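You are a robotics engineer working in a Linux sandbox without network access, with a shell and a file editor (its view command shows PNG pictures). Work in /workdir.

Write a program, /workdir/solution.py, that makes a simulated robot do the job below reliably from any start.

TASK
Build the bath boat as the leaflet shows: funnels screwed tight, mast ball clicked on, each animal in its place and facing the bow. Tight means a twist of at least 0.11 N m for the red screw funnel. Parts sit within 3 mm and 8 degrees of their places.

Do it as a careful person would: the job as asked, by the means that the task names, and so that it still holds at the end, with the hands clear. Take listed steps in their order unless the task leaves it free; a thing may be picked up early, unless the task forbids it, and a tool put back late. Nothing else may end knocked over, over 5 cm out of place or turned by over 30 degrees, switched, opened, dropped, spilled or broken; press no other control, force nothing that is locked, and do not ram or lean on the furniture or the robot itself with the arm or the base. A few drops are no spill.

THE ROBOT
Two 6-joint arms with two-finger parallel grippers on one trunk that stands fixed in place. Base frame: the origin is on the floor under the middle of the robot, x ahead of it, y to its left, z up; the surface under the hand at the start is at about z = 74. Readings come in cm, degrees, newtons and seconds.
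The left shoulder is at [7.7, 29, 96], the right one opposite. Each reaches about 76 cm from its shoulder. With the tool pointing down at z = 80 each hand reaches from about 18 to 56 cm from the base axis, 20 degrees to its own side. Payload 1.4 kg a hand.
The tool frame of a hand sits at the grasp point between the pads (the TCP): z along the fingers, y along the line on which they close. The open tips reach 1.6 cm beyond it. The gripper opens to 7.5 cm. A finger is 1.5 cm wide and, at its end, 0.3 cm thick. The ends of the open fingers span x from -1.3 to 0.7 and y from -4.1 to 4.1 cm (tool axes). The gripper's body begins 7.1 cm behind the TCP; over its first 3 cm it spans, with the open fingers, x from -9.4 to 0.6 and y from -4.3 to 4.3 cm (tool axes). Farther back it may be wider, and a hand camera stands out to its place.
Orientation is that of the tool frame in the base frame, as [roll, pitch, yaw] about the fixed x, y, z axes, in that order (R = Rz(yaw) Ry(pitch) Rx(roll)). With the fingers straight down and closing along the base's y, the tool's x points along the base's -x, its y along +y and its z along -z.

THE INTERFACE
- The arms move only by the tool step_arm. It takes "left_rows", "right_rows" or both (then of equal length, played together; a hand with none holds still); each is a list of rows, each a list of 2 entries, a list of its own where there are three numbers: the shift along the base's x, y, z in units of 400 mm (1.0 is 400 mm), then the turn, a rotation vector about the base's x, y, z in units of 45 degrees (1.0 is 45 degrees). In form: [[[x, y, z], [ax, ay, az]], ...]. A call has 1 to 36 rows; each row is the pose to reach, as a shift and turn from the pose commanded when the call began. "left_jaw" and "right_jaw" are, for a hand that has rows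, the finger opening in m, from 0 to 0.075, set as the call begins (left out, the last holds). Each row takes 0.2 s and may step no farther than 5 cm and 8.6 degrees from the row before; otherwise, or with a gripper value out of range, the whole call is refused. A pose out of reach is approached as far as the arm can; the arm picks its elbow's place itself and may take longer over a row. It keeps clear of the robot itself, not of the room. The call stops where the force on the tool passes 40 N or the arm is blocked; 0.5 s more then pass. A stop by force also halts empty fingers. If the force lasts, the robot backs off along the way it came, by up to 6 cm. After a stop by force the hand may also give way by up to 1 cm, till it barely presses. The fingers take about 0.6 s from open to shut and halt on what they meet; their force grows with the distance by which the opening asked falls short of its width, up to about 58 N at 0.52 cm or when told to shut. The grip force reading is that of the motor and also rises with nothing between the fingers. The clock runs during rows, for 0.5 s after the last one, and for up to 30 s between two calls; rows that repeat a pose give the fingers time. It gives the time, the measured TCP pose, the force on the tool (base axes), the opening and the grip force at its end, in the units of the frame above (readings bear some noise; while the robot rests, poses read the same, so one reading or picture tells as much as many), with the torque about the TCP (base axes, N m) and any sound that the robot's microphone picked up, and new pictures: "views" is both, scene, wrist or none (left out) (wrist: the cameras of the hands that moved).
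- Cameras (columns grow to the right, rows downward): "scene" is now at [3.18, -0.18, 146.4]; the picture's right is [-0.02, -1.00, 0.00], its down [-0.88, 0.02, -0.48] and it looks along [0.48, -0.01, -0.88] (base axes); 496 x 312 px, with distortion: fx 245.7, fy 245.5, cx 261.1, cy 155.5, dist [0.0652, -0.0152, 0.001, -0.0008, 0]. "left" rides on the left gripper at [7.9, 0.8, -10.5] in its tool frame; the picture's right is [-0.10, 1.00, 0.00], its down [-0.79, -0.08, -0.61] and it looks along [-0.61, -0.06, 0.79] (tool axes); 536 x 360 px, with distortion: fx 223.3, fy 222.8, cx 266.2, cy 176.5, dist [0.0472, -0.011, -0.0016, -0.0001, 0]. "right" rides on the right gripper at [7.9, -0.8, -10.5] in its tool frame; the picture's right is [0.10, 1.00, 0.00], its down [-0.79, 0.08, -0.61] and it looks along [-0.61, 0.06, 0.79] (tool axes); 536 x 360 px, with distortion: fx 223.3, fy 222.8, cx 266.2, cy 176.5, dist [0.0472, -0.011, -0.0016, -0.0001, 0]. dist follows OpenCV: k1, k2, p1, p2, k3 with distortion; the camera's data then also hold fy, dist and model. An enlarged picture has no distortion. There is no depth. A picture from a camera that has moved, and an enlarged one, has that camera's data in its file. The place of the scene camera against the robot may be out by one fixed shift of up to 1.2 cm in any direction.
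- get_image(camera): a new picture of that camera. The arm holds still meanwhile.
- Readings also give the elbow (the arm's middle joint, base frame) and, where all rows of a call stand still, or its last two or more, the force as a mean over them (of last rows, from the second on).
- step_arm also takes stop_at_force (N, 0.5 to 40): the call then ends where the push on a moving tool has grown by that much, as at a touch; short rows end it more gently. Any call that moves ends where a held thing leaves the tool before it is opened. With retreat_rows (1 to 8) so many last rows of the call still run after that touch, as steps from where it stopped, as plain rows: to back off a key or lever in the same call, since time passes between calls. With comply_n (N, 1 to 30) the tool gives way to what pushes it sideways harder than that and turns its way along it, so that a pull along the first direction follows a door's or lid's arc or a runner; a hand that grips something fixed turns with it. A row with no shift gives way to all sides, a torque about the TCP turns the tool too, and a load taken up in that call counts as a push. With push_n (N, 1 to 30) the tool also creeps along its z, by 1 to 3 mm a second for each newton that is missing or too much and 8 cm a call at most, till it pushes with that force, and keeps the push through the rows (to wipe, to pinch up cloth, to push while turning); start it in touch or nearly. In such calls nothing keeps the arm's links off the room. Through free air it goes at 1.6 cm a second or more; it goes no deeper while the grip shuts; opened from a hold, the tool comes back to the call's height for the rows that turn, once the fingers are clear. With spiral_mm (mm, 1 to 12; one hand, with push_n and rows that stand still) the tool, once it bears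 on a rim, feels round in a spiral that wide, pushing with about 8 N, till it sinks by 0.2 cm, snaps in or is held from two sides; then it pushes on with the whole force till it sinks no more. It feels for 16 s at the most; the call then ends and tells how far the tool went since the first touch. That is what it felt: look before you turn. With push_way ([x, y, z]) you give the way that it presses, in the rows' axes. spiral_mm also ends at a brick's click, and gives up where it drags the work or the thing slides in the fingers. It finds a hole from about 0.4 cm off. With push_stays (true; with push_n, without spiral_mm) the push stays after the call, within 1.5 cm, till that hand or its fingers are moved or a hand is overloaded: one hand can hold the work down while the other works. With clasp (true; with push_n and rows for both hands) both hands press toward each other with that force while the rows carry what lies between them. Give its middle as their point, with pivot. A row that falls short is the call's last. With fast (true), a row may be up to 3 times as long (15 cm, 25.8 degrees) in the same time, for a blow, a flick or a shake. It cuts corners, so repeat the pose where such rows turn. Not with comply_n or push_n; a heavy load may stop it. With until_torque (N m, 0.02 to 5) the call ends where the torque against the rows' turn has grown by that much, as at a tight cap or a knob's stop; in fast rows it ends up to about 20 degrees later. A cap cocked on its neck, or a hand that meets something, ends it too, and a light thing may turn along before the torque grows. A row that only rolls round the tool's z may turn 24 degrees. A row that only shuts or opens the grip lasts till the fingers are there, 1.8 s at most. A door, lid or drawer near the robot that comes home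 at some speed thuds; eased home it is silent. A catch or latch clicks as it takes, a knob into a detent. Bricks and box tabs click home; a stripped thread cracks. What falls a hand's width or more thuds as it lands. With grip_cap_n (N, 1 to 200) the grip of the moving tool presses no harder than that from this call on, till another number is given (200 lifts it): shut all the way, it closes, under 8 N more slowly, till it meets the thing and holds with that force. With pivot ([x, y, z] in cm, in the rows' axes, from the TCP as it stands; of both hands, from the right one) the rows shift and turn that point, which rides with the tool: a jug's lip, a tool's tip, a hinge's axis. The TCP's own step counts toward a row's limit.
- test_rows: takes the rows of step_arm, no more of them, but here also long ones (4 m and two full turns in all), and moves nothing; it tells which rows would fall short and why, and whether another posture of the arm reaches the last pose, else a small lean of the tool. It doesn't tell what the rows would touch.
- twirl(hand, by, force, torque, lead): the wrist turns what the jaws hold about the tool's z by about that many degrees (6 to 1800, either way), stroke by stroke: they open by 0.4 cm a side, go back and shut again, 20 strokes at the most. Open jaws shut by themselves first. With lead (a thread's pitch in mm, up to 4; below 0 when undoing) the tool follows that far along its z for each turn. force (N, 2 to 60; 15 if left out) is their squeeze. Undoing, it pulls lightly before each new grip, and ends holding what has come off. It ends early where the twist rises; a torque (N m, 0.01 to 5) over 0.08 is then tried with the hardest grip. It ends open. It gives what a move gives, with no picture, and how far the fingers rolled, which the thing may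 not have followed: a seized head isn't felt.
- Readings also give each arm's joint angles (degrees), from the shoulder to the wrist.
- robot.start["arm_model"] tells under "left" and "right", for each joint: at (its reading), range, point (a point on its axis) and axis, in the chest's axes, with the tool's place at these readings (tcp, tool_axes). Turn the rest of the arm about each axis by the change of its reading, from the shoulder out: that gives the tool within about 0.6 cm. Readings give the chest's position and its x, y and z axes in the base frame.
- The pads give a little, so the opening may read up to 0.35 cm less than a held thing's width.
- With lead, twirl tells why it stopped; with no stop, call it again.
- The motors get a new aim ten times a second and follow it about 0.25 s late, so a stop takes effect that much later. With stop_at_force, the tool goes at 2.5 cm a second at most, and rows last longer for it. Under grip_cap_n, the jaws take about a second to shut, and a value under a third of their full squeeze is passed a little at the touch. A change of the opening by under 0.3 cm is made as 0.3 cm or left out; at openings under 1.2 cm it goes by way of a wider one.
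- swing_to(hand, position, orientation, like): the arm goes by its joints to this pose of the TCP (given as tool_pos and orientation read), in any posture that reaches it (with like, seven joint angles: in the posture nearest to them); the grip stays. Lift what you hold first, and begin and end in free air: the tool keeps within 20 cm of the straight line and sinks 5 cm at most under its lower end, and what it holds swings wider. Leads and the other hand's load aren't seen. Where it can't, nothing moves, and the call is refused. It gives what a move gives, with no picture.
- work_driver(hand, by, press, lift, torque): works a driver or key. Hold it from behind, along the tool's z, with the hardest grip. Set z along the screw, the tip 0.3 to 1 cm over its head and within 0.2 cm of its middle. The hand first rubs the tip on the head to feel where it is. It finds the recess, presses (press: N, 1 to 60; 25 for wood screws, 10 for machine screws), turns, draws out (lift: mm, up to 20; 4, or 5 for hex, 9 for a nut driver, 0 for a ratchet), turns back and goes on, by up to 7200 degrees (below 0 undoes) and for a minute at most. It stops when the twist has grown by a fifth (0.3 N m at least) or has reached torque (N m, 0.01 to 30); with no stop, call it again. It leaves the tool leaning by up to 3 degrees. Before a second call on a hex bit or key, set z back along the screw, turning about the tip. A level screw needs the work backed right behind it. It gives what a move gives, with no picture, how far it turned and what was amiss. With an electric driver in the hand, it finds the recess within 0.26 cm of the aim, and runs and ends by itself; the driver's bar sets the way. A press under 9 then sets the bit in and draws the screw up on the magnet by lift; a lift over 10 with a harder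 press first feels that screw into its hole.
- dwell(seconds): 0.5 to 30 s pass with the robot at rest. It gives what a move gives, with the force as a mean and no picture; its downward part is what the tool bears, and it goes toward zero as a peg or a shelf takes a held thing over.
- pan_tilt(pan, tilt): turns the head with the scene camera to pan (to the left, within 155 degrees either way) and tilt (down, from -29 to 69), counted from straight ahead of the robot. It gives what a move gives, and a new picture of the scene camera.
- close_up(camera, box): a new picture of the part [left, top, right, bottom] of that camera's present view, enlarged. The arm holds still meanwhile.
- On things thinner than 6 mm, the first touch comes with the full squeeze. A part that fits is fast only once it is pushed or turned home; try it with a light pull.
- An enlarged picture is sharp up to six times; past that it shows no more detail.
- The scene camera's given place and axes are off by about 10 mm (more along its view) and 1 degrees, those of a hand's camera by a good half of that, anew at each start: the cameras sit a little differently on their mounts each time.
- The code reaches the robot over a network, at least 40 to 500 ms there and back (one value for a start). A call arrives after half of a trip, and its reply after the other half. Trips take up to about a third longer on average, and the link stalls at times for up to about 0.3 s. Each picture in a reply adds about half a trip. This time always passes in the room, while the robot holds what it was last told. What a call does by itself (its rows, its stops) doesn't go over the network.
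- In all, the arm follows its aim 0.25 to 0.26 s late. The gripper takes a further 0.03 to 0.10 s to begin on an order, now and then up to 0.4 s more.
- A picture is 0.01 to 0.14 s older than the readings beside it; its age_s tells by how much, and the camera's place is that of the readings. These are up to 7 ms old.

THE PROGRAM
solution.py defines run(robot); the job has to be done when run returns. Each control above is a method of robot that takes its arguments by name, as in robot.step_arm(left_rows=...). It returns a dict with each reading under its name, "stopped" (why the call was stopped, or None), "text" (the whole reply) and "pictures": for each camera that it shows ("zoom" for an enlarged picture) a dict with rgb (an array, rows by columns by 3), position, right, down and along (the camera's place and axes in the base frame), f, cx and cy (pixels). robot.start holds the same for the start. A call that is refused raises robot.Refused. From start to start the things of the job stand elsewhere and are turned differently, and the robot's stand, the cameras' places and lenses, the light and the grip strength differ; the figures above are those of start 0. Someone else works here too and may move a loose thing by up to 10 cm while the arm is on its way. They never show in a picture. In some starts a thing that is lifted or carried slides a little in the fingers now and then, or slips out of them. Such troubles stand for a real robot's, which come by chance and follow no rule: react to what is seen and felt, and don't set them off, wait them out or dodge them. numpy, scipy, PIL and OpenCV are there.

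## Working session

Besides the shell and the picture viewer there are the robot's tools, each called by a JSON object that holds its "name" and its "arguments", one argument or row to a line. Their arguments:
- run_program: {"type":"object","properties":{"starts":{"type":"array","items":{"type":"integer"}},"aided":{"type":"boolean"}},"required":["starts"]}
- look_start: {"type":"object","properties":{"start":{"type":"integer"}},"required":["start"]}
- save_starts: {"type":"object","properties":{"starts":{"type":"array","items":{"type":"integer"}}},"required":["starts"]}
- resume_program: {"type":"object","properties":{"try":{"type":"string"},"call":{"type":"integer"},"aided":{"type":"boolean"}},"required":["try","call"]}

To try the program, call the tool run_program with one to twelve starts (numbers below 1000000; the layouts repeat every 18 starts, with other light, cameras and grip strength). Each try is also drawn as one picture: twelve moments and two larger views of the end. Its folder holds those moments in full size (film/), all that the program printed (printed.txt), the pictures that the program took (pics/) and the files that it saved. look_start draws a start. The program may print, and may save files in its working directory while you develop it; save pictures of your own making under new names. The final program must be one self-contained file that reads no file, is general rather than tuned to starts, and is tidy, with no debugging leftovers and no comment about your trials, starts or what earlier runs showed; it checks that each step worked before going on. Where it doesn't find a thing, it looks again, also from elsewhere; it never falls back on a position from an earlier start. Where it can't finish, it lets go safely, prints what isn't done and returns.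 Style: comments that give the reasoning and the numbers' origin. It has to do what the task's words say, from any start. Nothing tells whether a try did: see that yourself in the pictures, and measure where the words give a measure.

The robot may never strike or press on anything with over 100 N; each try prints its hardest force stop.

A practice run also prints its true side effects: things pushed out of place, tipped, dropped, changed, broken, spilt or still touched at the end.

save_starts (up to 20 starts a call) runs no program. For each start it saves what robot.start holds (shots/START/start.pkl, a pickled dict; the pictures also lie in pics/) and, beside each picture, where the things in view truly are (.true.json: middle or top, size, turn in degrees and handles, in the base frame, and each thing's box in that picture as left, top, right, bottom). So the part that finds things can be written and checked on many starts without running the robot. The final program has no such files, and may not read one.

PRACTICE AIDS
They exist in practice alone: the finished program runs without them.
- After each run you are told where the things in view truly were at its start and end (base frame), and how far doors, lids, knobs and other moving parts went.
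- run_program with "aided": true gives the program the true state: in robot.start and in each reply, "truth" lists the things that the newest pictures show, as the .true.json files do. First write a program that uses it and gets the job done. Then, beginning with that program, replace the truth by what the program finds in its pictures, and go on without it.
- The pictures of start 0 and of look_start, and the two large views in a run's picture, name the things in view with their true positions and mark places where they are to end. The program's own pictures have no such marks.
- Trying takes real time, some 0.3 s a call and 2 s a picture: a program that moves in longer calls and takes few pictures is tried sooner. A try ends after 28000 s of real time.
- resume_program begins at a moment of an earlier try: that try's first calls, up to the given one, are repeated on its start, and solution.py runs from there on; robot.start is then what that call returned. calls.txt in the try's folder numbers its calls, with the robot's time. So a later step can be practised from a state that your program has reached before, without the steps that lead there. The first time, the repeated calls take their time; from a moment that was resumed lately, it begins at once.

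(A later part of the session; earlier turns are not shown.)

```bash
cd /workdir && cat src/70_handling.py
```

```text
# --------------------------------------------------------------------------
# Picking and placing
# --------------------------------------------------------------------------

PITCH = 0.2          # of the funnels' thread (cm), from how far they sink with each turn
THREAD = 1.2         # and its length
TIGHT = 0.2          # N m: nearly twice what is asked, since the twist is read only roughly
ROLL_FRICTION = 0.08  # what the wrist's torque reads while it turns freely


class Handler(Seeker):
    def over(self, part, hand):
        """By how much the hand must rise for its fingertips to be level with the part's top."""
        return max(part.points()[:, 2].max() - apply(hand, (0, 0, 1.6))[2], 0) + 0.3

    def pick(self, part, seat, arms):
        """Takes the part with the arm and the grip that suit its seat."""
        kind = part.kind
        for attempt in range(4):
            cost, arm, turn, k = self.best_grip(part, seat, arms)
            if cost == np.inf:
                raise Trouble(f'the {part.name} is out of reach')
            planned = part.T @ kind.turns[turn] @ kind.approaches[k]
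            self.make_way(arm)
            self.go(arm, lifted(arm, arm.posture(planned), min(self.over(part, planned), 7) + 2.5))
            arm.set_jaws(kind.widths[k] + 2 * SPARE)
            arm.stroke(arm.modelled(arm.target))
            self.refind(arm, part)
            goal = part.T @ kind.turns[turn] @ kind.approaches[k]
            change = difference(goal, planned)
            if (length(change[:3]) < 1.5 and length(change[3:]) < 0.25 * (1 + attempt)
                    and self.pick_costs(arm, part, part.T)[turn, k] < np.inf):
                break
            arms = [arm] if self.best_grip(part, seat, [arm])[0] < cost + 2 else arms
        else:
            raise Trouble(f"the {part.name} doesn't keep still")
        q = arm.posture(goal)
        arm.stroke(arm.modelled(lifted(arm, q, self.over(part, goal) + 0.5)))
        arm.slide(arm.modelled(lifted(arm, q, 0.6)))
        arm.stroke(goal, free=False)
        miss = inverse(goal) @ arm.hand.T
        arm.settle()
        arm.set_jaws(0, 6, grip_cap_n=kind.squeeze)
        trace('grip', part, arm, cost, 'tilt', 180 - lean_of(goal), 'miss', miss[:3, 3], 'width', kind.widths[k], arm.opening,
              np.degrees(q).round())
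        if arm.opening < 0.6 * kind.widths[k] - 0.1:
            arm.set_jaws(kind.widths[k] + 2 * SPARE)
            raise Trouble(f'the fingers missed the {part.name}')
        # The pads centre the part between them and square it up; the rest of the miss stays.
        stays = pose(miss[:3, 3] * (1, 0, 1), rotation(rotation_vector(miss[:3, :3]) * (0, 1, 0)))
        part.parent, part.local, arm.held = arm.hand, inverse(kind.grips[k] @ stays), part
        arm.free_bias, arm.load_width, arm.taken_at = arm.bias.copy(), arm.opening, arm.q
        arm.load_doubt, arm.load_support = grip_doubt(part, (0.15, 0.06, 0.15), (1.5, 2, 3)), 0.0
        arm.slide(arm.modelled(lifted(arm, arm.target, 3)))
        self.check_load(arm)
        return arm

    def let_go(self, arm, seat):
        """Opens just enough, and leaves straight upward."""
        part, arm.bias = arm.held, arm.free_bias
        arm.settle()
        arm.set_jaws(arm.opening + 0.2 + 2 * RELEASE)
        part.attach(seat.support)
        part.local = raised(part.local, -max(misfit(part, seat)[0][2], 0) if seat.fall else 0)
        arm.held = None
        arm.slide(arm.modelled(lifted(arm, arm.target, min(self.over(part, arm.hand.T), 7) + 1.5)))

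    def place(self, arm, seat):
        part = arm.held
        costs = self.place_costs(arm, part, seat).ravel()
        if costs.min() == np.inf:
            raise Trouble(f"the {part.name} can't be put in place as it is held")
        part.local = part.local @ inverse(part.kind.turns[costs.argmin()])   # a turn that leaves it as it is

        def goal(height, aside=(0, 0), yaw=0):
            """The hand's pose with the part that far over its seat."""
            if seat.support is None:
                return raised(seat.T, height) @ inverse(part.local)
            return seat.T @ upright(*aside, height, yaw) @ inverse(part.local)

        self.make_way(arm)
        if seat.support is not None:
            self.check_boat()
        self.go(arm, lifted(arm, arm.posture(goal(seat.entry + 1)), 2))
        arm.stroke(goal(seat.entry + 1), tip=apply(part.T, seat.point))
        if seat.support is not None or part.kind.rests:
            ends = [arm.posture(goal(0, yaw=-angle)) for angle in range(0, SWEEP * (part.name == 'funnel') + 1, 30)]
            self.post_observer(arm, part, apply(raised(seat.T, seat.entry), seat.point),
                               ends[:1] + [lifted(arm, q, max(9, seat.entry + 3)) for q in ends])
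        if seat.support is None:
            self.check_load(arm)
            arm.stroke(goal(0.7))
            arm.slide(goal(-0.3), 0.3)
        else:
            part.home = seat.local
            self.hover(arm, seat, goal)
            {'funnel': self.screw, 'ball': self.click}.get(part.name, self.insert)(arm, seat, goal)
        self.let_go(arm, seat)
        self.confirm(arm, part, seat)
        if self.observer is not None:
            self.park(self.observer)

    def hover(self, arm, seat, goal):
        """Brings the held part to rest just over its seat."""
        for attempt in range(4):
            shift, lean, turn = self.measure(arm, seat)
            if attempt and length(shift[:2]) < 0.15 and lean < 2 and abs(turn) < 2:
                break
            if self.place_costs(arm, arm.held, seat).ravel()[0] == np.inf and (lean > 6 or abs(turn) > 6):
                raise Trouble(f'the {arm.held.name} has shifted too far in the fingers')
            arm.stroke(goal(seat.entry + 0.7), tip=apply(arm.held.T, seat.point))

    def enter(self, arm, seat, goal, entered):
        """Comes down, with 2 N at most, till the part has entered. A miss leaves it resting on
        the rim, where it is measured to aim better. Gives the aim that worked."""
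        part, aside = arm.held, np.zeros(2)
        for attempt in range(12):
            # The cameras may be half a millimetre out, so later tries feel round their aim.
            probe = 0.03 * math.sqrt(max(attempt - 2, 0)) * np.array([math.cos(2.4 * attempt), math.sin(2.4 * attempt)])
            arm.stroke(goal(seat.entry - 0.6, aside + probe), free=False, tip=apply(part.T, seat.point))
            trace('try', part, attempt, *misfit(part, seat), 'entry', seat.entry, 'aside', aside, probe)
            shift = self.measure(arm, seat)[0]
            if length(shift[:2]) < 0.25 and entered(shift):
                return aside + probe
            aside -= np.clip(0.3 * (shift[:2] - probe), -0.1, 0.1)
        raise Trouble(f"the {part.name} doesn't find its place")

    def insert(self, arm, seat, goal):
        aside = self.enter(arm, seat, goal, lambda shift: shift[2] < seat.entry - 0.28)
        arm.slide(goal(seat.fall or -0.4, aside), 0.4)
        for attempt in range(4):   # one that binds on the way is drawn back a little and set straight
            trace('down', arm.held, *misfit(arm.held, seat))
            if misfit(arm.held, seat)[0][2] < seat.fall + 0.2 or self.measure(arm, seat)[0][2] < seat.fall + 0.2:
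                return
            arm.stroke(goal(seat.fall - 0.4 - 0.2 * attempt), free=False)
        raise Trouble(f"the {arm.held.name} doesn't go down")

    def click(self, arm, seat, goal):
        """Presses the ball on, harder and harder till it is heard to take."""
        self.enter(arm, seat, goal, lambda shift: shift[2] < seat.entry - 0.4 and length(shift[:2]) < 0.15)
        arm.settle()
        arm.set_jaws(0, 3, grip_cap_n=200)
        for force in range(4, 33, 4):
            reply = arm.bear([force - 2, force, force])
            trace('press', force, arm.force, *misfit(arm.held, seat), np.degrees(arm.q - arm.target).round(1))
            heard = 'snap' in reply['text'] or 'click' in reply['text']
            if heard:
                break
        arm.bear(np.linspace(force, 0, 5))
        if self.measure(arm, seat)[0][2] > 0.12 and not heard:
            raise Trouble("the ball doesn't click on")

    def screw(self, arm, seat, goal):
        """Runs the funnel down in half turns of the hand, then tightens it."""
        part, height = arm.held, THREAD
        self.enter(arm, seat, goal, lambda shift: length(shift[:2]) < 0.08)

        def turn(angles, **options):
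            arm.follow([arm.posture(goal(height + PITCH * angle / 360, yaw=angle)) for angle in angles], **options)

        for stroke in range(24):
            yaw, seated = yaw_of(arm.hand.T), False
            try:   # slowly near the end, where the stop comes a quarter of a second late
                turn(np.linspace(0, -SWEEP, 24 if height > 0.3 else 46)[1:], force=1.5, until_torque=0.06)
            except Stopped:
                seated = True
            angle = wrapped(yaw_of(arm.hand.T) - yaw + 90) - 90
            grip = part.local
            part.parent, part.local = seat.support, raised(seat.local, height + PITCH * angle / 360)
            support = self.locate(arm, part, spread((0.03, 0.03, 0.06), (0.5, 0.5, 0.01)))
            height, part.parent, part.local = misfit(part, seat)[0][2], arm.hand, grip
            trace('turn', angle, 'twist', arm.twist, 'height', height)
            arm.settle()
            arm.set_jaws(arm.load_width + 2 * SPARE)
            turn(np.linspace(angle, 0, 24))
            arm.stroke(goal(height))
            arm.settle()
            arm.set_jaws(0, 6, grip_cap_n=40 if seated else 12)
            # The boat would turn along at 0.13 N m; 10 N from above hold it for three times that.
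            if seated and height < 0.25:
                arm.bear([3, 6, 10])
                twists = [0]
                for angle in range(-3, -90, -3):
                    turn([angle + 1.5, angle], force=10)
                    twists.append(arm.twist - ROLL_FRICTION)
                    trace('tighten', angle, arm.twist, arm.force, np.degrees(arm.q - arm.target).round(1))
                    if min(twists[-2:]) > TIGHT:
                        arm.settle()
                        arm.bear([6, 3, 0])
                        return
                raise Trouble("the funnel doesn't get tight")
        raise Trouble("the funnel doesn't go down")
```

```bash
cd /workdir && cat src/65_watch.py src/67_search.py
```

```text
# --------------------------------------------------------------------------
# Measuring while working: the hand, what it holds and the boat against each other
# --------------------------------------------------------------------------

def grip_doubt(part, shift, turn):
    """Doubt of a held part's pose in the hand's axes: it turns about the pads."""
    return about_point(spread(shift, turn), part.local[:3, 3] - (0, 0, 1))


def levelled(T):
    return upright(T[0, 3], T[1, 3], TABLE, yaw_of(T))


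def misfit(part, seat):
    """How far the part is from its seat: the shift of its entering point in the seat's axes,
    its lean and its turn."""
    T = inverse(seat.T) @ part.T
    turn = 0.0 if part.kind.symmetry == ROUND else wrapped(yaw_of(T), part.kind.symmetry)
    return apply(T, seat.point) - seat.point, lean_of(T), turn


def seated(part, seat):
    """Within the task's 3 mm and 8 degrees, less what the cameras may be out."""
    shift, lean, turn = misfit(part, seat)
    return length(shift) < 0.25 and lean < 6 and abs(turn) < 6


class Watcher(Planner):
    def make_way(self, arm):
        if self.other(arm).held is None:
            self.park(self.other(arm))

    def boat_points(self, target):
        """Points of the boat near the target, and the target itself."""
        points = np.vstack([target] + [part.points() for part in self.parts if part.done])
        return points[np.linalg.norm(points - target, axis=1) < 6]

    def post_observer(self, arm, part, target, postures):
        """One camera is unsure of distances and of a part's lean. So the free hand looks on
        from the side, clear of all the postures that the working arm is going to take."""
        other = self.other(arm)
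        if other.held is None:
            columns = np.vstack([self.columns(other), arm_columns(arm, postures)])
            cost, q = self.viewpoint(other, target, (15, 45), [part.points(), self.boat_points(target)], columns,
                                     unit(target - arm.camera.T[:3, 3]))
            trace('observer', other, cost, q if q is None else np.degrees(q).round())
            if q is not None:
                self.go(other, q)
                other.stroke(other.modelled(q))
                self.observer = other

    def lookers(self, arm):
        return [arm] + [self.observer] * (self.observer is not None)

    def look(self, arm, points):
        """The whole picture and an enlargement of the points, from this hand and from its observer."""
        return [picture for looker in self.lookers(arm) for picture in (looker.eye.whole(), looker.eye.zoom(points, 1))]

    def fit(self, doubts, pictures, things, reaches):
        fit = Fit(doubts, [(pictures, things, self.scenery())], reaches, 160)
        for arm in self.arms:
            arm.keep_drift()
        return fit

    def check_table(self):
        """Someone else works here too: are the loose parts that the head sees still in their places?"""
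        blockers = [arm_spheres(arm, arm.q[None], arm.opening, arm.held) for arm in self.arms]
        middles = np.vstack([middles[0] for middles, _ in blockers]
                            + [np.linspace(*arm.linkage.joints(arm.q)[:2], 6) for arm in self.arms])
        radii = np.concatenate([radii for _, radii in blockers] + [[6] * 12]) + 1.5
        eye = self.head.frame.T[:3, 3]
        loose = [part for part in self.parts if part.known and part.parent is None and not part.done and np.all(
            np.linalg.norm(np.cross(middles - eye, unit(part.T[:3, 3] - eye)), axis=1) > radii + part.kind.girth)]
        for side in (1, -1):
            parts = [part for part in loose if side * part.T[1, 3] >= 0]
            picture = self.head.zoom(np.vstack([part.points() for part in parts]), 3) if parts else None
            for part in parts:
                share = colour_share(picture, part, self.scenery())
                trace('share', part, share, part.share)
                if share < 0.4 * part.share:
                    part.known = False
                part.share = share
        if not all(part.known for part in loose):
            raise Trouble('something has been moved')

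    def check_boat(self):
        """The same for the boat, before a hand carries something over it."""
        top = self.deck if self.deck.done else self.hull
        fit = self.fit({self.hull: on_table(0.3, 1)}, [self.head.zoom(top.points(), 2)], [top], (0.6, 0.3))
        support, count = fit.support(top)
        trace('boat', support, count, fit)
        fit.undo()
        if support < 0.45 and count > 60:
            self.boat_moved = True
            raise Trouble('the boat has been moved')

    def refind(self, arm, part):
        """With the hand over a loose part, see exactly where it is. Someone may have moved it."""
        others, expected = self.scenery(), part.local
        if part.parent is None:
            picture = arm.eye.zoom(part.points(), 2)
            doubts = {arm.hand: self.hand_doubt(arm, 1.5) + spread((0, 0, 0.15))}
            merit = recognise(picture, part, others, 1.8, 12 if part.kind.radius > 10 else 180, doubts)
            if merit < 0.6 and part.kind.rests:   # it may lie otherwise than it seemed from afar
                ground = pose((*apply(expected, part.kind.middle)[:2], apply(expected, part.kind.points)[:, 2].min()))
                merit = recognise(picture, part, others, 2.5, 180, doubts,
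                                  [part.local, ground] + [ground @ rest for rest in part.kind.rests])
            arm.keep_drift()
        else:
            merit = self.locate(arm, part, spread(0.2, 3))
        trace('refind', part, merit, difference(part.local, expected), lean_of(part.T))
        if merit < 0.35:
            part.local, part.known = expected, False
            raise Trouble(f"the {part.name} isn't where it was")

    def see_load(self, arm, pictures, slack):
        """Follow the held part in the fingers. If it no longer fits, it may have slid, swung or
        turned. slack scales the doubt of the observer's pose."""
        part, start = arm.held, arm.held.local
        observer = {looker.hand: self.hand_doubt(looker, slack) for looker in self.lookers(arm)[1:]}

        def attempt(guess, doubt, reaches):
            part.local = guess
            fit = Fit({part: doubt, **observer}, [(pictures, [part], self.scenery())], reaches, 160)
            result = fit.support(part)[0], part.local, doubt
            trace('attempt', part, result[0], difference(part.local, start), fit)
            fit.undo()
            return result

        best = attempt(start, arm.load_doubt + grip_doubt(part, 0.03, 0.7), (0.3, 0.12, 0.05))
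        if best[0] < max(0.9 * arm.load_support, 0.65):
            wide = grip_doubt(part, (0.4, 0.15, 0.4), (4, 12, 8))
            guesses = [(0, 0, 0), (0.5, 0, 0), (0.2, 14, 0), (0.2, -14, 0), (0.2, 30, 0), (0.2, -30, 0)]
            guesses += [(0, 0, 22), (0, 0, -22)] * (part.kind.symmetry != ROUND)
            for number, (slide, swing, spin) in enumerate(guesses):
                if number > 3 and best[0] > 0.65:
                    break
                guess = pose((0, 0, 1 + slide), about('y', swing)) @ pose((0, 0, -1)) @ start @ upright(0, 0, 0, spin)
                result = attempt(guess, wide, (0.7, 0.3, 0.12, 0.05))
                if result[0] > best[0] + (0.15 if number and not observer else 0.04):   # one view is easily fooled
                    best = result
        arm.load_support, part.local, doubt = best
        trace('load', part, arm.load_support, difference(part.local, start))
        if arm.load_support < 0.3:
            part.local, part.known = start, False
            raise Trouble(f"the {part.name} isn't in the fingers")
        return doubt

    def check_load(self, arm):
        self.see_load(arm, self.look(arm, arm.held.points()), 1.5)

    def see_boat(self, arm, pictures, support):
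        """Fits the hands and the boat to each other: it may have been nudged, and each part on it
        has a little play. Gives the parts that were used, and what doubt is left of all."""
        things = list(dict.fromkeys(support.lineage() + [self.deck] * self.deck.done))
        doubts = {looker.hand: self.hand_doubt(looker, 2) for looker in self.lookers(arm)}
        for part in things:
            if part is self.hull:
                part.local, doubts[part] = levelled(part.local), on_table(0.4, 2)
            else:
                part.local, doubts[part] = part.home, spread((0.04, 0.04, 0.02), (0.5, 0.5, 1.5))
        fit = self.fit(doubts, pictures, things, (0.8, 0.3))
        if max(fit.support(thing)[0] for thing in things) < 0.35:
            self.boat_moved = True
            raise Trouble("the boat isn't where it was")
        return things, {frame: doubt / 4 for frame, doubt in doubts.items()}

    def measure(self, arm, seat):
        """The held part against its seat."""
        part = arm.held
        near = np.linalg.norm(part.kind.points - seat.point, axis=1) < 6
        pictures = self.look(arm, np.vstack([part.points()[near], apply(raised(seat.T, seat.entry), [seat.point])]))
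        things, doubts = self.see_boat(arm, pictures, seat.support)
        doubt = self.see_load(arm, pictures, 0.5)
        fit = self.fit({part: doubt, **doubts}, pictures, [part] + things, (0.15, 0.06))
        arm.load_doubt = fit.doubt(part)
        trace('measure', part, *misfit(part, seat), ['%.2f' % fit.support(thing)[0] for thing in [part] + things],
              'drift', *[looker.drift[:3] for looker in self.lookers(arm)], fit)
        return misfit(part, seat)

    def locate(self, arm, part, doubt, guesses=None):
        """A part on the boat, and the boat itself. Gives the share of its edges that were found."""
        pictures = self.look(arm, part.points())
        things, doubts = self.see_boat(arm, pictures, part.parent)
        best = (-1, None)
        for part.local in guesses or [part.local]:
            fit = self.fit({**doubts, part: doubt}, pictures, things + [part], (0.5, 0.2, 0.08))
            best = max(best, (fit.support(part)[0], part.local), key=lambda entry: entry[0])
            trace('locate', part, part.local, fit.support(part)[0], 'hull', fit.support(self.hull)[0], self.hull.T, fit)
            if best[0] > 0.7:
                break
        support, part.local = best
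        return support

    def confirm(self, arm, part, seat):
        """After letting go: is the part where it should be?"""
        if seat.support is None:
            part.local = shifted(seat.T, (part.T - seat.T)[:3, 3] * (1, 1, 0))
            doubts = {part: on_table(0.5, 5), **{looker.hand: self.hand_doubt(looker) for looker in self.lookers(arm)}}
            support = self.fit(doubts, self.look(arm, part.points()), [part], (0.5, 0.2, 0.08)).support(part)[0]
        elif part.name == 'wheel':   # it may have spun on its axle, which doesn't matter
            spins = [part.home @ pose(seat.point, about('y', angle)) @ pose(-seat.point) for angle in (0, 15, 30, -15)]
            support = self.locate(arm, part, about_point(spread(0.2, (3, 8, 3)), -seat.point), spins)
            part.local = pose(apply(part.local, seat.point) - seat.point, about('z', yaw_of(part.local)))
        else:
            support = self.locate(arm, part, spread(0.2, 3), [part.local, part.home, raised(part.home, seat.entry)])
        trace('confirm', part, *misfit(part, seat), support)
        if support < 0.4:
            part.attach(None)
            part.known = False
            raise Trouble(f"the {part.name} isn't where it was put")
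        if seat.support is not None and not seated(part, seat):
            raise Trouble(f"the {part.name} isn't seated")
# --------------------------------------------------------------------------
# Finding what is lost: moved by someone, hidden, dropped or fallen over
# --------------------------------------------------------------------------

def stray_places(picture, part, scenery):
    """Places on the boat where the picture shows the part's colours and nothing known has them."""
    grid = np.stack(np.meshgrid(*[np.arange(0, size, 3.0) for size in picture.size]), -1)
    pixels, features = grid.reshape(-1, 2), colour_features(picture.colours(grid))
    index, depth, paint, _ = cast(picture, scenery, pixels)
    expected = nearest_paint(len(pixels), index, depth, paint).reshape(grid.shape[:2])
    match = np.max([paint_match(features, colour) for colour in part.kind.paints], 0)
    mask = (match > 0.4) & (match > paint_match(features, expected) + 0.2) & (expected != PAINT['any'])
    count, labels, sizes, middles = cv2.connectedComponentsWithStats(
        cv2.morphologyEx(mask.astype(np.uint8), cv2.MORPH_OPEN, np.ones((3, 3))))
    places = []
    for label in sorted(range(1, count), key=lambda label: -sizes[label, -1])[:3]:
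        # The patch's middle lies about a centimetre over the surface that is behind it.
        pixel = middles[label] * 3
        depth = cast(picture, scenery, pixel[None])[1]
        ground = apply(picture.frame.T, np.append((pixel - picture.centre) / picture.f, 1) * depth.min())[2] \
            if len(depth) else TABLE
        if sizes[label, -1] > 14:
            places.append(np.append(picture.on_plane(pixel, ground + 1)[:2], ground))
    return places


class Seeker(Watcher):
    def find_boat(self):
        """By the deck if that is on, since it hides the hull; the rest goes along."""
        top = self.deck if self.deck.done else self.hull
        probe = Part(top.name, top.kind)
        probe.local = top.T
        others = [thing for thing in self.scenery() if self.hull not in thing.lineage()]
        merit = recognise(self.head.zoom(top.points(), 13), probe, others, 12, 45)
        trace('find boat', merit, difference(probe.T, top.T))
        if merit < 0.3:
            raise Trouble("the boat isn't to be seen")
        self.hull.local, self.boat_moved = levelled(probe.T @ inverse(top.T) @ self.hull.T), False

    def look_from_above(self, place, arms):
        """Brings one of the hands' cameras over a place. Gives its arm, or None."""
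        ring = level(circle(2.5, *place[:2], 12), place[2] + 0.5)
        cost, q, arm = min(((*self.viewpoint(arm, place, (40, 70), [ring], self.columns(arm, other_arm=False)), arm)
                            for arm in arms), key=lambda option: option[0])
        if q is None:
            return None
        self.make_way(arm)
        self.go(arm, q)
        arm.stroke(arm.modelled(q))
        return arm

    def inspect(self, part, place):
        """A close look for the part round a place on the table or on the boat, however it lies."""
        arm, last, kind = self.look_from_above(place, self.free_arms()), part.local, part.kind
        if arm is None:
            return False
        on_boat = place[2] > TABLE + 0.2
        starts = [pose(place) @ rest for rest in [np.eye(4)] + kind.rests]
        if part.home is not None:   # it may have dropped into its seat, or on to that seat's rim
            seat = self.seat(part)
            starts += [raised(seat.T, height) for height in (0, seat.entry)] * (length((seat.T[:3, 3] - place)[:2]) < 4)
        merit = recognise(arm.eye.zoom([place], kind.radius + 4), part, self.scenery(), 3, 180,
                          {arm.hand: self.hand_doubt(arm, 1.5)}, starts)
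        trace('inspect', part, place, merit, part.T)
        if 0.2 < merit and (on_boat or merit < 0.6):   # it may lean on something, which takes two views
            self.post_observer(arm, part, apply(part.T, kind.middle), [arm.q])
            pictures = self.look(arm, part.points())
            things, doubts = self.see_boat(arm, pictures, self.hull) if on_boat else (
                [], {looker.hand: self.hand_doubt(looker) for looker in self.lookers(arm)})
            free = about_point(spread(0.6, 15), -part.T[:3, :3] @ kind.middle)
            fit = self.fit({part: free, **doubts}, pictures, [part] + things, (1, 0.6, 0.3, 0.12, 0.06))
            merit = fit.support(part)[0]
            trace('inspect2', part, merit, part.T, fit)
        part.known = merit > 0.5
        if not part.known:
            part.local = last
        return part.known

    def outlooks(self):
        """The head's camera first, then the hands' over various parts of the table."""
        for arm in self.free_arms():
            self.park(arm)
        if self.boat_moved:
            self.find_boat()
        yield self.head
        for x, y in ((45, 8), (35, 35), (62, 22)):
            for arm in self.free_arms():
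                if self.look_from_above(np.array([x, y * arm.sign, TABLE]), [arm]):
                    yield arm.eye

    def search(self):
        """Looks till the places of all parts are known, or there is nowhere else to look from."""
        for eye in self.outlooks():
            plan = survey(eye, self.parts, self.arm_things())
            lost = [part for part in self.parts if not part.known and self.holder(part) is None]
            boat = eye.zoom(self.hull.points(), 5) if lost and self.hull.done else None
            places = {part: [np.append(spot[:2], TABLE) for spot, kinds in plan.spots(self.scenery(), [part.kind]) if kinds]
                      + (stray_places(boat, part, self.scenery()) if boat else []) for part in lost}
            for part in lost:
                trace('lost', part, part.T, places[part])
                for place in sorted(places[part], key=lambda place: length((place - part.T[:3, 3])[:2]))[:3]:
                    if self.inspect(part, place):
                        break
            if all(part.known for part in lost):
                return
```

```bash
cd /workdir && cat src/55_bench.py src/60_planner.py
```

```text
# --------------------------------------------------------------------------
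# The workplace: arms, cameras and parts, and how they are measured against each other
# --------------------------------------------------------------------------

PLAY = np.radians([0.12, 0.08, 0.08, 0.12, 0.15, 0.15])   # of each joint, left over after calibration


class Bench:
    def __init__(self, robot):
        self.robot = robot
        self.arms = [Arm(robot, 'left'), Arm(robot, 'right')]
        for arm in self.arms:
            arm.eye = Eye(robot, arm.side, arm.camera, robot.start['pictures'][arm.side])
        self.kinds = all_kinds()
        self.parts = [Part(name, self.kinds[name]) for name in list(self.kinds) + ['funnel', 'buoy']]
        self.hull, self.deck = self.parts[:2]
        self.walls = np.zeros((0, 8), np.float32)
        self.head = self.first_seen = None
        self.boat_moved = False
        self.observer = None   # the free arm, while its camera watches the other at work
        self.random = np.random.default_rng(0)   # for sampling poses; a second attempt gets new ones
        self.front = None   # the table reaches at least this near, since parts stood there

    def other(self, arm):
        return self.arms[arm is self.arms[0]]

    def arm_things(self):
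        return [thing for arm in self.arms for thing in [arm.hand, arm.forearm] + arm.fingers]

    def scenery(self):
        return self.arm_things() + [part for part in self.parts if part.known]

    def columns(self, arm, without=(), other_arm=True):
        """Everything that is in this arm's way."""
        parts = [part for part in self.parts if part.known and part is not arm.held and part not in without]
        return np.vstack([ROBOT_COLUMNS, self.walls] + [part_columns(part) for part in parts]
                         + ([arm_columns(self.other(arm), [self.other(arm).q])] if other_arm else []))

    def go(self, arm, q, wanted=2.5):
        if np.abs(q - arm.target).max() > 1e-3:
            self.observer = None
            arm.travel(route(arm, q, self.columns(arm), wanted), 2.2 if arm.held else 3.2)

    def park(self, arm):
        """Beside the table's near corner, where the arm hides nothing."""
        self.go(arm, arm.linkage.backward(hand_pose((22, 46 * arm.sign, 98), 45 * arm.sign, 15)))

    def hand_doubt(self, arm, scale=1.0):
        J = arm.jacobian(arm.q) * PLAY
        return scale ** 2 * (J @ J.T + spread(0.03, 0.05))

    def survey(self):
        """Look over the table with the head's camera for all parts whose places aren't known."""
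        self.walls = survey(self.head, self.parts, self.arm_things()).walls(self.scenery())

    # ---- calibration ----

    def set_up(self):
        """The hands are centimetres from where they are read, and the cameras sit askew. All of
        that is measured first, with the deck and the hull as landmarks."""
        for arm in self.arms:
            self.park(arm)
        data = self.robot.pan_tilt(pan=0, tilt=55)['pictures']['scene']
        self.head = Eye(self.robot, 'scene', Frame(camera_pose(data)), data)
        self.survey()
        if not (self.hull.known and self.deck.known):
            raise Trouble("the hull or the deck isn't to be seen")
        self.first_seen = [self.deck.local, self.hull.local]
        sightings = []
        for arm in self.arms:
            for number, q in enumerate(self.viewpoints(arm)):
                self.go(arm, q, 4)
                arm.stroke(arm.modelled(q))
                if number == 0:
                    self.find_mount(arm)
                sightings += self.sight_landmarks(arm, first=not any(s[0] is arm for s in sightings))
                self.adjust(sightings)
            self.park(arm)
        if min(sum(s[0] is arm for s in sightings) for arm in self.arms) < 3:
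            raise Trouble("a hand's camera didn't recognise the deck")
        self.align_head()
        self.survey()
        self.front = min(part.points()[:, 0].min() for part in self.parts if part.known and not part.kind.grey)

    def viewpoints(self, arm, count=7):
        """Postures, as unlike as may be, with the deck or the hull in the part of the picture
        that the fingers leave free."""
        random, columns = self.random, self.columns(arm)
        found = []
        for number in range(1500):
            landmark = self.deck if number % 3 else self.hull
            camera = hand_pose((0, 0, 0), arm.sign * random.uniform(-140, 50), random.uniform(-5, 45)) \
                @ pose(R=about('x', random.uniform(-15, 15))) @ arm.nominal_mount
            sight = camera[:3, :3] @ unit(np.array([0, -0.27, 1]))
            camera[:3, 3] = apply(landmark.T, landmark.kind.middle) - sight * random.uniform(22, 30)
            q = arm.linkage.backward(camera @ inverse(arm.nominal_mount))
            if arm.linkage.margin(q) > 6 and q[2] > 0.45 and sight[2] < -0.7:
                found.append((q, landmark is self.deck))
        q = np.array([entry[0] for entry in found])
        middles, radii = arm_spheres(arm, q, 7.5)
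        clear = (clearance(middles, radii, columns, 6) > 5) & (over_table(middles, radii) > 9)
        of_deck = np.array([entry[1] for entry in found])[clear]
        q = q[clear]
        weights = np.array([2, 2, 1.5, 0.7, 0.7, 0.5])
        chosen = [q[of_deck][np.argmin(np.abs(q[of_deck] - np.median(q[of_deck], 0)) @ weights)]]
        while len(chosen) < count:
            chosen.append(q[np.argmax(np.min([np.linalg.norm((q - c) * weights, axis=1) for c in chosen], 0))])
        return chosen[:1] + sorted(chosen[1:], key=lambda posture: posture[5])

    def find_mount(self, arm):
        """Where the camera sits on the hand, from the outlines of the hand's own fingers."""
        views = []
        for opening in (2.0, 7.5):
            arm.set_jaws(opening, 5)
            fingers = [Frame(finger.local, shape=finger.shape) for finger in arm.fingers]
            views.append((arm.eye.whole(), arm.eye.zoom([apply(arm.hand.T, (-1, y, 0)) for y in (-5, 5)]), fingers))
        body = Frame(np.eye(4), shape=arm.hand.shape)
        mount = Frame(arm.nominal_mount)
        for whole, close, _ in views:
            whole.frame = close.frame = mount
        best = None
        for start in (0, -0.6, 0.6):   # along the fingers the fit has false minima
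            mount.local = shifted(arm.nominal_mount, (0, 0, start))
            Fit({mount: spread(0.6, 0.01)}, [(view[:1], view[2], [body]) for view in views], (1.3, 1, 0.7, 0.45, 0.3))
            fit = Fit({mount: spread(0.3, 0.3)}, [(view[:2], view[2], [body]) for view in views], (0.2, 0.1, 0.05))
            support = np.mean([fit.support(finger)[0] for view in views for finger in view[2]])
            trace('mount', arm, fit, mount, support)
            if best is None or support > best[0]:
                best = support, mount.local
        arm.camera.local = best[1]

    def sight_landmarks(self, arm, first):
        """The deck's and the hull's poses in the hand's axes, with their doubts."""
        picture, scenery, landmarks = arm.eye.whole(), self.scenery(), [self.deck, self.hull]
        if first:
            truth = self.deck.local
            results = seek(picture, self.deck, scenery, 6, range(-12, 13, 3), 0.25)
            if not results:
                return []
            arm.hand.local = truth @ inverse(results[0][1]) @ arm.hand.local
            Fit({arm.hand: spread(1, 4)}, [([picture], landmarks[:1], scenery)], (2.6, 1.8, 1.1, 0.7))
        else:
            Fit({arm.hand: self.hand_doubt(arm, 4)}, [([picture], landmarks, scenery)], (1.6, 0.9))
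        seen = []
        for landmark in landmarks:
            probe, others = Frame(landmark.T, shape=landmark.shape), [it for it in scenery if it is not landmark]
            fit = Fit({probe: spread(1, 3)}, [([picture], [probe], others)], (0.9, 0.45, 0.2), 400)
            support, count = fit.support(probe)
            trace('landmark', arm, fit, landmark, support, count)
            if support > 0.55 and count > 120:
                seen.append((landmark, inverse(arm.hand.T) @ probe.T, fit.doubt(probe) * 2 + spread(0.01, 0.03)))
        return [(arm, arm.q, seen)] if seen else []

    def adjust(self, sightings):
        """Least squares for both arms' errors and the places of the two landmarks."""
        landmarks, flat, m = [self.deck, self.hull], [0, 1, 5], len(Arm.ERROR_SPREAD)
        prior = np.concatenate([Arm.ERROR_SPREAD] * 2 + [(1.2, 1.2, 0.015)] * 2)
        for _ in range(4):
            now = np.concatenate([arm.errors - Arm.USUAL_ERRORS for arm in self.arms]
                                 + [difference(a.local, b)[flat] for a, b in zip(landmarks, self.first_seen)])
            H, g, misses = np.diag(prior ** -2.0), -now / prior ** 2, []
            for arm, q, seen in sightings:
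                hand, n = arm.modelled(q), 6 * len(seen)
                r, J, C = np.zeros(n), np.zeros((n, len(prior))), np.zeros((n, n))
                columns = m * self.arms.index(arm) + np.arange(m)
                for k, (landmark, relative, doubt) in enumerate(seen):
                    rows, T = slice(6 * k, 6 * k + 6), hand @ relative
                    r[rows], C[rows, rows] = difference(landmark.T, T), doubt
                    J[rows, columns] = arm.error_jacobian(q, T[:3, 3])
                    J[rows, 2 * m + 3 * landmarks.index(landmark) + np.arange(3)] = -np.eye(6)[:, flat]
                play = J[:, columns[:6]] * PLAY
                W = np.linalg.inv(C + play @ play.T)
                misses.append(r @ W @ r / n)
                W /= 1 + misses[-1] / 4   # a bad sighting counts less
                H, g = H + J.T @ W @ J, g + J.T @ W @ r
            step = np.linalg.solve(H, g)
            for arm, change in zip(self.arms, step[:2 * m].reshape(2, m)):
                arm.errors = arm.errors + change
            for landmark, change in zip(landmarks, step[2 * m:].reshape(2, 3)):
                landmark.local = nudged(landmark.local, np.eye(6)[:, flat] @ change)
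        for arm in self.arms:
            arm.update_frames()
        trace('adjust', self, misses)

    def align_head(self):
        """Fit the head's camera to the landmarks, and put the other parts where it then sees them."""
        camera, landmarks = self.head.frame, [self.deck, self.hull]
        loose = [part for part in self.parts if part.known and part not in landmarks]
        pixels = [self.head.lens.project(part.T[:3, 3]) for part in loose]
        before = camera.local
        camera.local = self.deck.local @ inverse(self.first_seen[0]) @ camera.local
        picture = self.head.zoom(np.vstack([part.points() for part in landmarks]), 2)
        fit = Fit({camera: spread(1, 1)}, [([picture], landmarks, self.scenery())], (1.4, 0.7, 0.3, 0.2), 500)
        for part, pixel in zip(loose, pixels):
            part.local = pose(self.head.lens.on_plane(pixel, TABLE), part.local[:3, :3])
        trace('head', self, fit, before)
# --------------------------------------------------------------------------
# Choosing the arm and the grip
# --------------------------------------------------------------------------

SPARE = 0.7     # room (cm) beside each finger on the way to a part
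RELEASE = 0.45  # and when it is let go
SWEEP = 180     # degrees of one screwing stroke


class Seat:
    """Where a part goes: a pose on its support (None: the table), and the height over that
    pose at which it first meets what it goes into or over, with its point (in its own axes) that does. It is let go when it has fall (cm) still to go."""

    def __init__(self, support, local, entry=0.0, point=(0, 0, 0), fall=0.0):
        self.support, self.local, self.entry, self.fall = support, local, entry, fall
        self.point = np.array(point, float)

    @property
    def T(self):
        return self.local if self.support is None else self.support.T @ self.local


def drop_bad_grips(kind):
    """Keeps the grips in which the open hand doesn't touch the part itself, nor the table if
    the part always stands. A hand that is only a little too low is raised."""
    lowest = (hand_middles(kind.grips, kind.widths)[..., 2] - HAND[:, 3]).min(1)
    for poses in (kind.approaches, kind.grips):
        poses[:, 2, 3] += np.where(lowest > -0.2, np.clip(0.08 - lowest, 0, None), 0)
    middles = hand_middles(kind.approaches, kind.widths + 2 * RELEASE)
    good = (clearance(middles, HAND[:, 3], part_columns(Part('', kind))) > 0) & ((lowest > -0.2) | bool(kind.rests))
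    for name in ('approaches', 'grips', 'widths', 'costs'):
        setattr(kind, name, getattr(kind, name)[good])


def posture_costs(arm, poses, openings, columns, rise):
    """What speaks against each hand pose (inf: it can't be taken). The hand must also get
    to rise (cm) above it."""
    q, above = arm.postures(poses), poses.copy()
    above[..., 2, 3] += rise
    above = arm.postures(above)
    margin, slant = np.minimum(arm.linkage.margin(q), arm.linkage.margin(above)), slant_of(poses)
    costs, good = np.full(margin.shape, np.inf), (margin > 0) & (slant < 66)
    if good.any():
        middles, radii = arm_spheres(arm, q[good], np.broadcast_to(openings, good.shape)[good])
        room, height = clearance(middles, radii, columns, 1.5), over_table(middles, radii)
        # A slanting hand is imprecise, as are a nearly straight elbow and a wrist bent far to the side.
        costs[good] = (np.where((room < 0.12) | (height < -0.2), np.inf, 2.5 * (1.5 - room) ** 2)
                       + 20 * np.maximum(0, 0.07 - height) + np.maximum(0, 1 - margin[good] / 8)
                       + (slant[good] / 42) ** 2 + np.maximum(0, 35 - np.degrees(above[good, 2])) / 8
                       + q[good, 4] ** 2 + 0.1 * q[good, 5] ** 2)
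    return costs


class Planner(Bench):
    def __init__(self, robot):
        super().__init__(robot)
        for kind in self.kinds.values():
            drop_bad_grips(kind)

    def free_arms(self):
        return [arm for arm in self.arms if arm.held is None]

    def holder(self, part):
        return next((arm for arm in self.arms if arm.held is part), None)

    def obstacles(self, arm, part):
        """The other arm counts only while it holds something else; otherwise it can make way."""
        return self.columns(arm, [part], self.other(arm).held not in (None, part))

    def pick_costs(self, arm, part, T):
        """A table of costs: the turns that leave the part as it is, by its grips."""
        kind = part.kind
        return kind.costs + posture_costs(arm, T @ kind.turns[:, None] @ kind.approaches,
                                          np.minimum(kind.widths + 2 * SPARE, 7.5), self.obstacles(arm, part), 0)

    def place_costs(self, arm, part, seat, anew=False):
        """The same for letting go. A part that is held has just the one grip, unless it is taken anew."""
        kind = part.kind
        grips, widths = kind.grips, kind.widths
        if part is arm.held and not anew:
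            grips, widths = inverse(part.local)[None], arm.opening + 0.2
        costs = posture_costs(arm, raised(seat.T, seat.fall) @ kind.turns[:, None] @ grips,
                              np.minimum(widths + 2 * RELEASE, 7.5), self.obstacles(arm, part), seat.entry + 1 - seat.fall)
        if seat.support is None:
            return costs
        if part.name == 'funnel':   # from there the hand has to turn clockwise
            costs = np.mean([np.roll(costs, k, 0) for k in range(SWEEP // ROUND + 1)], 0)
        # A slanting hand sees the seat edge on, and its wrist gives way when it has to press.
        harmless, scale = (10, 4) if part.name == 'ball' else (20, 8)
        return costs + (np.maximum(slant_of(grips) - harmless, 0) / scale) ** 2

    def best_grip(self, part, seat, arms):
        """Cost, arm, and the numbers of the turn and of the grip that suit both ends."""
        options = []
        for arm in arms:
            costs = self.pick_costs(arm, part, part.T) + (self.place_costs(arm, part, seat).min(0) if seat else 0)
            options.append((costs.min(), arm, *np.unravel_index(costs.argmin(), costs.shape)))
        return min(options, key=lambda option: option[0])

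    def free_places(self, part, xs, ys, yaws, without=(), rest=np.eye(4)):
        """Poses on the table where the part could be put, and its distances from the others."""
        poses = np.array([upright(x, y, TABLE, yaw) for x in xs for y in ys for yaw in yaws]) @ rest
        points = part.kind.points[apply(rest, part.kind.points)[:, 2] < 6]
        points = (points @ poses[:, :3, :3].transpose(0, 2, 1) + poses[:, None, :3, 3]).astype(np.float32)
        columns = self.columns(self.arms[0], [part, *without], False)
        room = clearance(points, np.zeros(points.shape[1], np.float32), columns, 5)
        overhang = np.maximum(self.front - points[:, :, 0].min(1), 0)
        good = (room > 1) & (overhang <= part.kind.radius / 6)
        return poses[good], room[good]

    def stopover(self, part, seat):
        """Where to put a part down and take it anew if no one grip suits both ends, and the cost."""
        kind, holder = part.kind, self.holder(part)
        arms = self.free_arms() + ([holder] if holder else [])
        first = {holder: 0} if holder else {arm: self.pick_costs(arm, part, part.T).min(0) for arm in arms}

        def search(poses, room, last):
            best = (np.inf, None)
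            for tried, k in enumerate(np.argsort(self.random.uniform(0, 2, len(poses)) - room)[:600]):
                stop = Seat(None, poses[k])
                cost = min((costs + self.place_costs(arm, part, stop)).min() for arm, costs in first.items())
                cost += 0.1 * (5 - room[k]) ** 2
                if cost < best[0]:
                    cost += min((costs + self.pick_costs(arm, part, stop.T)).min() for arm, costs in last.items())
                    best = min(best, (cost, stop), key=lambda option: option[0])
                if tried > 60 and best[0] < 4 + tried / 30:
                    break
            return best

        xs, ys = np.arange(self.front, 57, 2.5), np.arange(-42, 43, 3.0)
        best = search(*self.free_places(part, xs, ys, [0] if kind.symmetry == ROUND else range(0, kind.symmetry, 15)),
                      {arm: self.place_costs(arm, part, seat, anew=True).min(0) for arm in arms})
        if best[1] is None and kind.rests and (slant_of(inverse(part.local)) > 56 if holder else not standing(part.T)):
            # It can't be stood up as it lies, so it is first laid down in a handier way.
            places = [self.free_places(part, xs[::2], ys[::2], range(0, 360, 30), rest=rest) for rest in kind.rests]
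            best = search(*map(np.concatenate, zip(*places)),
                          {arm: np.where(slant_of(kind.grips) < 52, 3, np.inf) for arm in arms})
        return best

    def viewpoint(self, arm, target, elevations, groups, columns, taken=np.zeros(3)):
        """A posture in which the hand's camera looks down at the target by that many degrees,
        past its own fingers, and sees most of each group of points. taken: another camera's
        line of sight, which it should cross."""
        poses, costs = [], []
        for bearing, elevation, distance, aside, ahead in self.random.uniform(
                (0, elevations[0], 20, -20, 48), (360, elevations[1], 38, 20, 68), (2000, 5)):
            sight = about('z', bearing) @ about('y', elevation)[:, 0]
            poses.append(hand_pose(target - distance * sight, bearing + aside, 90 - elevation - ahead))
            costs.append(distance / 25 + (sight @ taken) ** 2)
        poses = np.array(poses) @ pose(-arm.camera.local[:3, 3])
        q = arm.postures(poses)
        usable = np.flatnonzero((arm.linkage.margin(q) > 5) & (q[:, 2] < math.radians(125)))
        if len(usable):
            middles, radii = arm_spheres(arm, q[usable], arm.opening)
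            usable = usable[(clearance(middles, radii, columns, 4) > 3.5) & (over_table(middles, radii) > 6)][:70]
        things = [thing for thing in self.scenery() if arm.hand not in thing.lineage() and thing is not arm.forearm]
        points = np.vstack(groups)
        weights = [1 / (4 + np.sum((group - target) ** 2, 1)) for group in groups]
        weights = np.concatenate([weight / weight.sum() for weight in weights])
        return min(((costs[k] - 3 * weights @ visible(arm.eye.lens, poses[k] @ arm.camera.local, points, things), q[k])
                    for k in usable), key=lambda option: option[0], default=(np.inf, None))

    def building_site(self):
        """Where the deck lay, or close by: broadside on, with the stern to the left, and near
        enough for the hands to come down straight on the mast's top and on the far socket."""
        x, y = self.first_seen[0][:2, 3]
        poses, room = self.free_places(self.hull, x + np.arange(-6, 12), y + np.arange(-12, 13, 1.5),
                                       (-102, -96, -90, -84, -78), [self.deck])
        if not len(poses):
            raise Trouble('there is no room to build the boat')
        costs = (0.3 * np.abs(poses[:, 0, 3] - 34) + 0.12 * np.abs(poses[:, 1, 3] + 3) + 2 * np.abs(poses[:, 0, 0])
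                 + 0.35 * np.maximum(3.5 - room, 0) ** 2)
        return Seat(None, poses[costs.argmin()])

    def seat(self, part):
        hull, deck = self.hull, self.deck
        placed = {other.name: other for other in self.parts if other.done}
        second = part.name in placed
        animal, _, piece = part.name.partition(' ')
        if piece == 'body':
            return Seat(deck, upright(*SOCKETS[animal], DECK_TOP - SOCKET_DEPTH), SOCKET_DEPTH)
        if piece == 'head':
            body = placed[animal + ' body']
            return Seat(body, pose((0, 0, body.kind.height - PEG)), PEG)
        if part.name == 'mast':
            return Seat(deck, pose((MAST_X, 0, DECK_TOP - SOCKET_DEPTH)), SOCKET_DEPTH)
        if part.name in ('buoy', 'pennant', 'ball'):
            z = {'buoy': 1.6 + 1.2 * second, 'pennant': 8.5, 'ball': 11.65}[part.name]
            return Seat(placed['mast'], pose((0, 0, z)), 12.7 - z)
        if part.name == 'ballast':
            return Seat(hull, pose((1.5, 0, 0.45)), 0.8)
        if part.name == 'wheel':
            return Seat(hull, pose((-16.8, 0, 1.06)), 1.72, (0, 0, 2.11), 0.8)
        x, z = {'deck': (0, 4.5), 'cabin': (-7.5, 4.5 + DECK_TOP), 'roof': (-7.5, 8.5 + DECK_TOP),
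                'funnel': (POSTS[not second], 9.5 + DECK_TOP)}[part.name]
        return Seat(hull, pose((x, 0, z)), 12.3 - z, (-7.5 if part is deck else 0, 0, 0))
```

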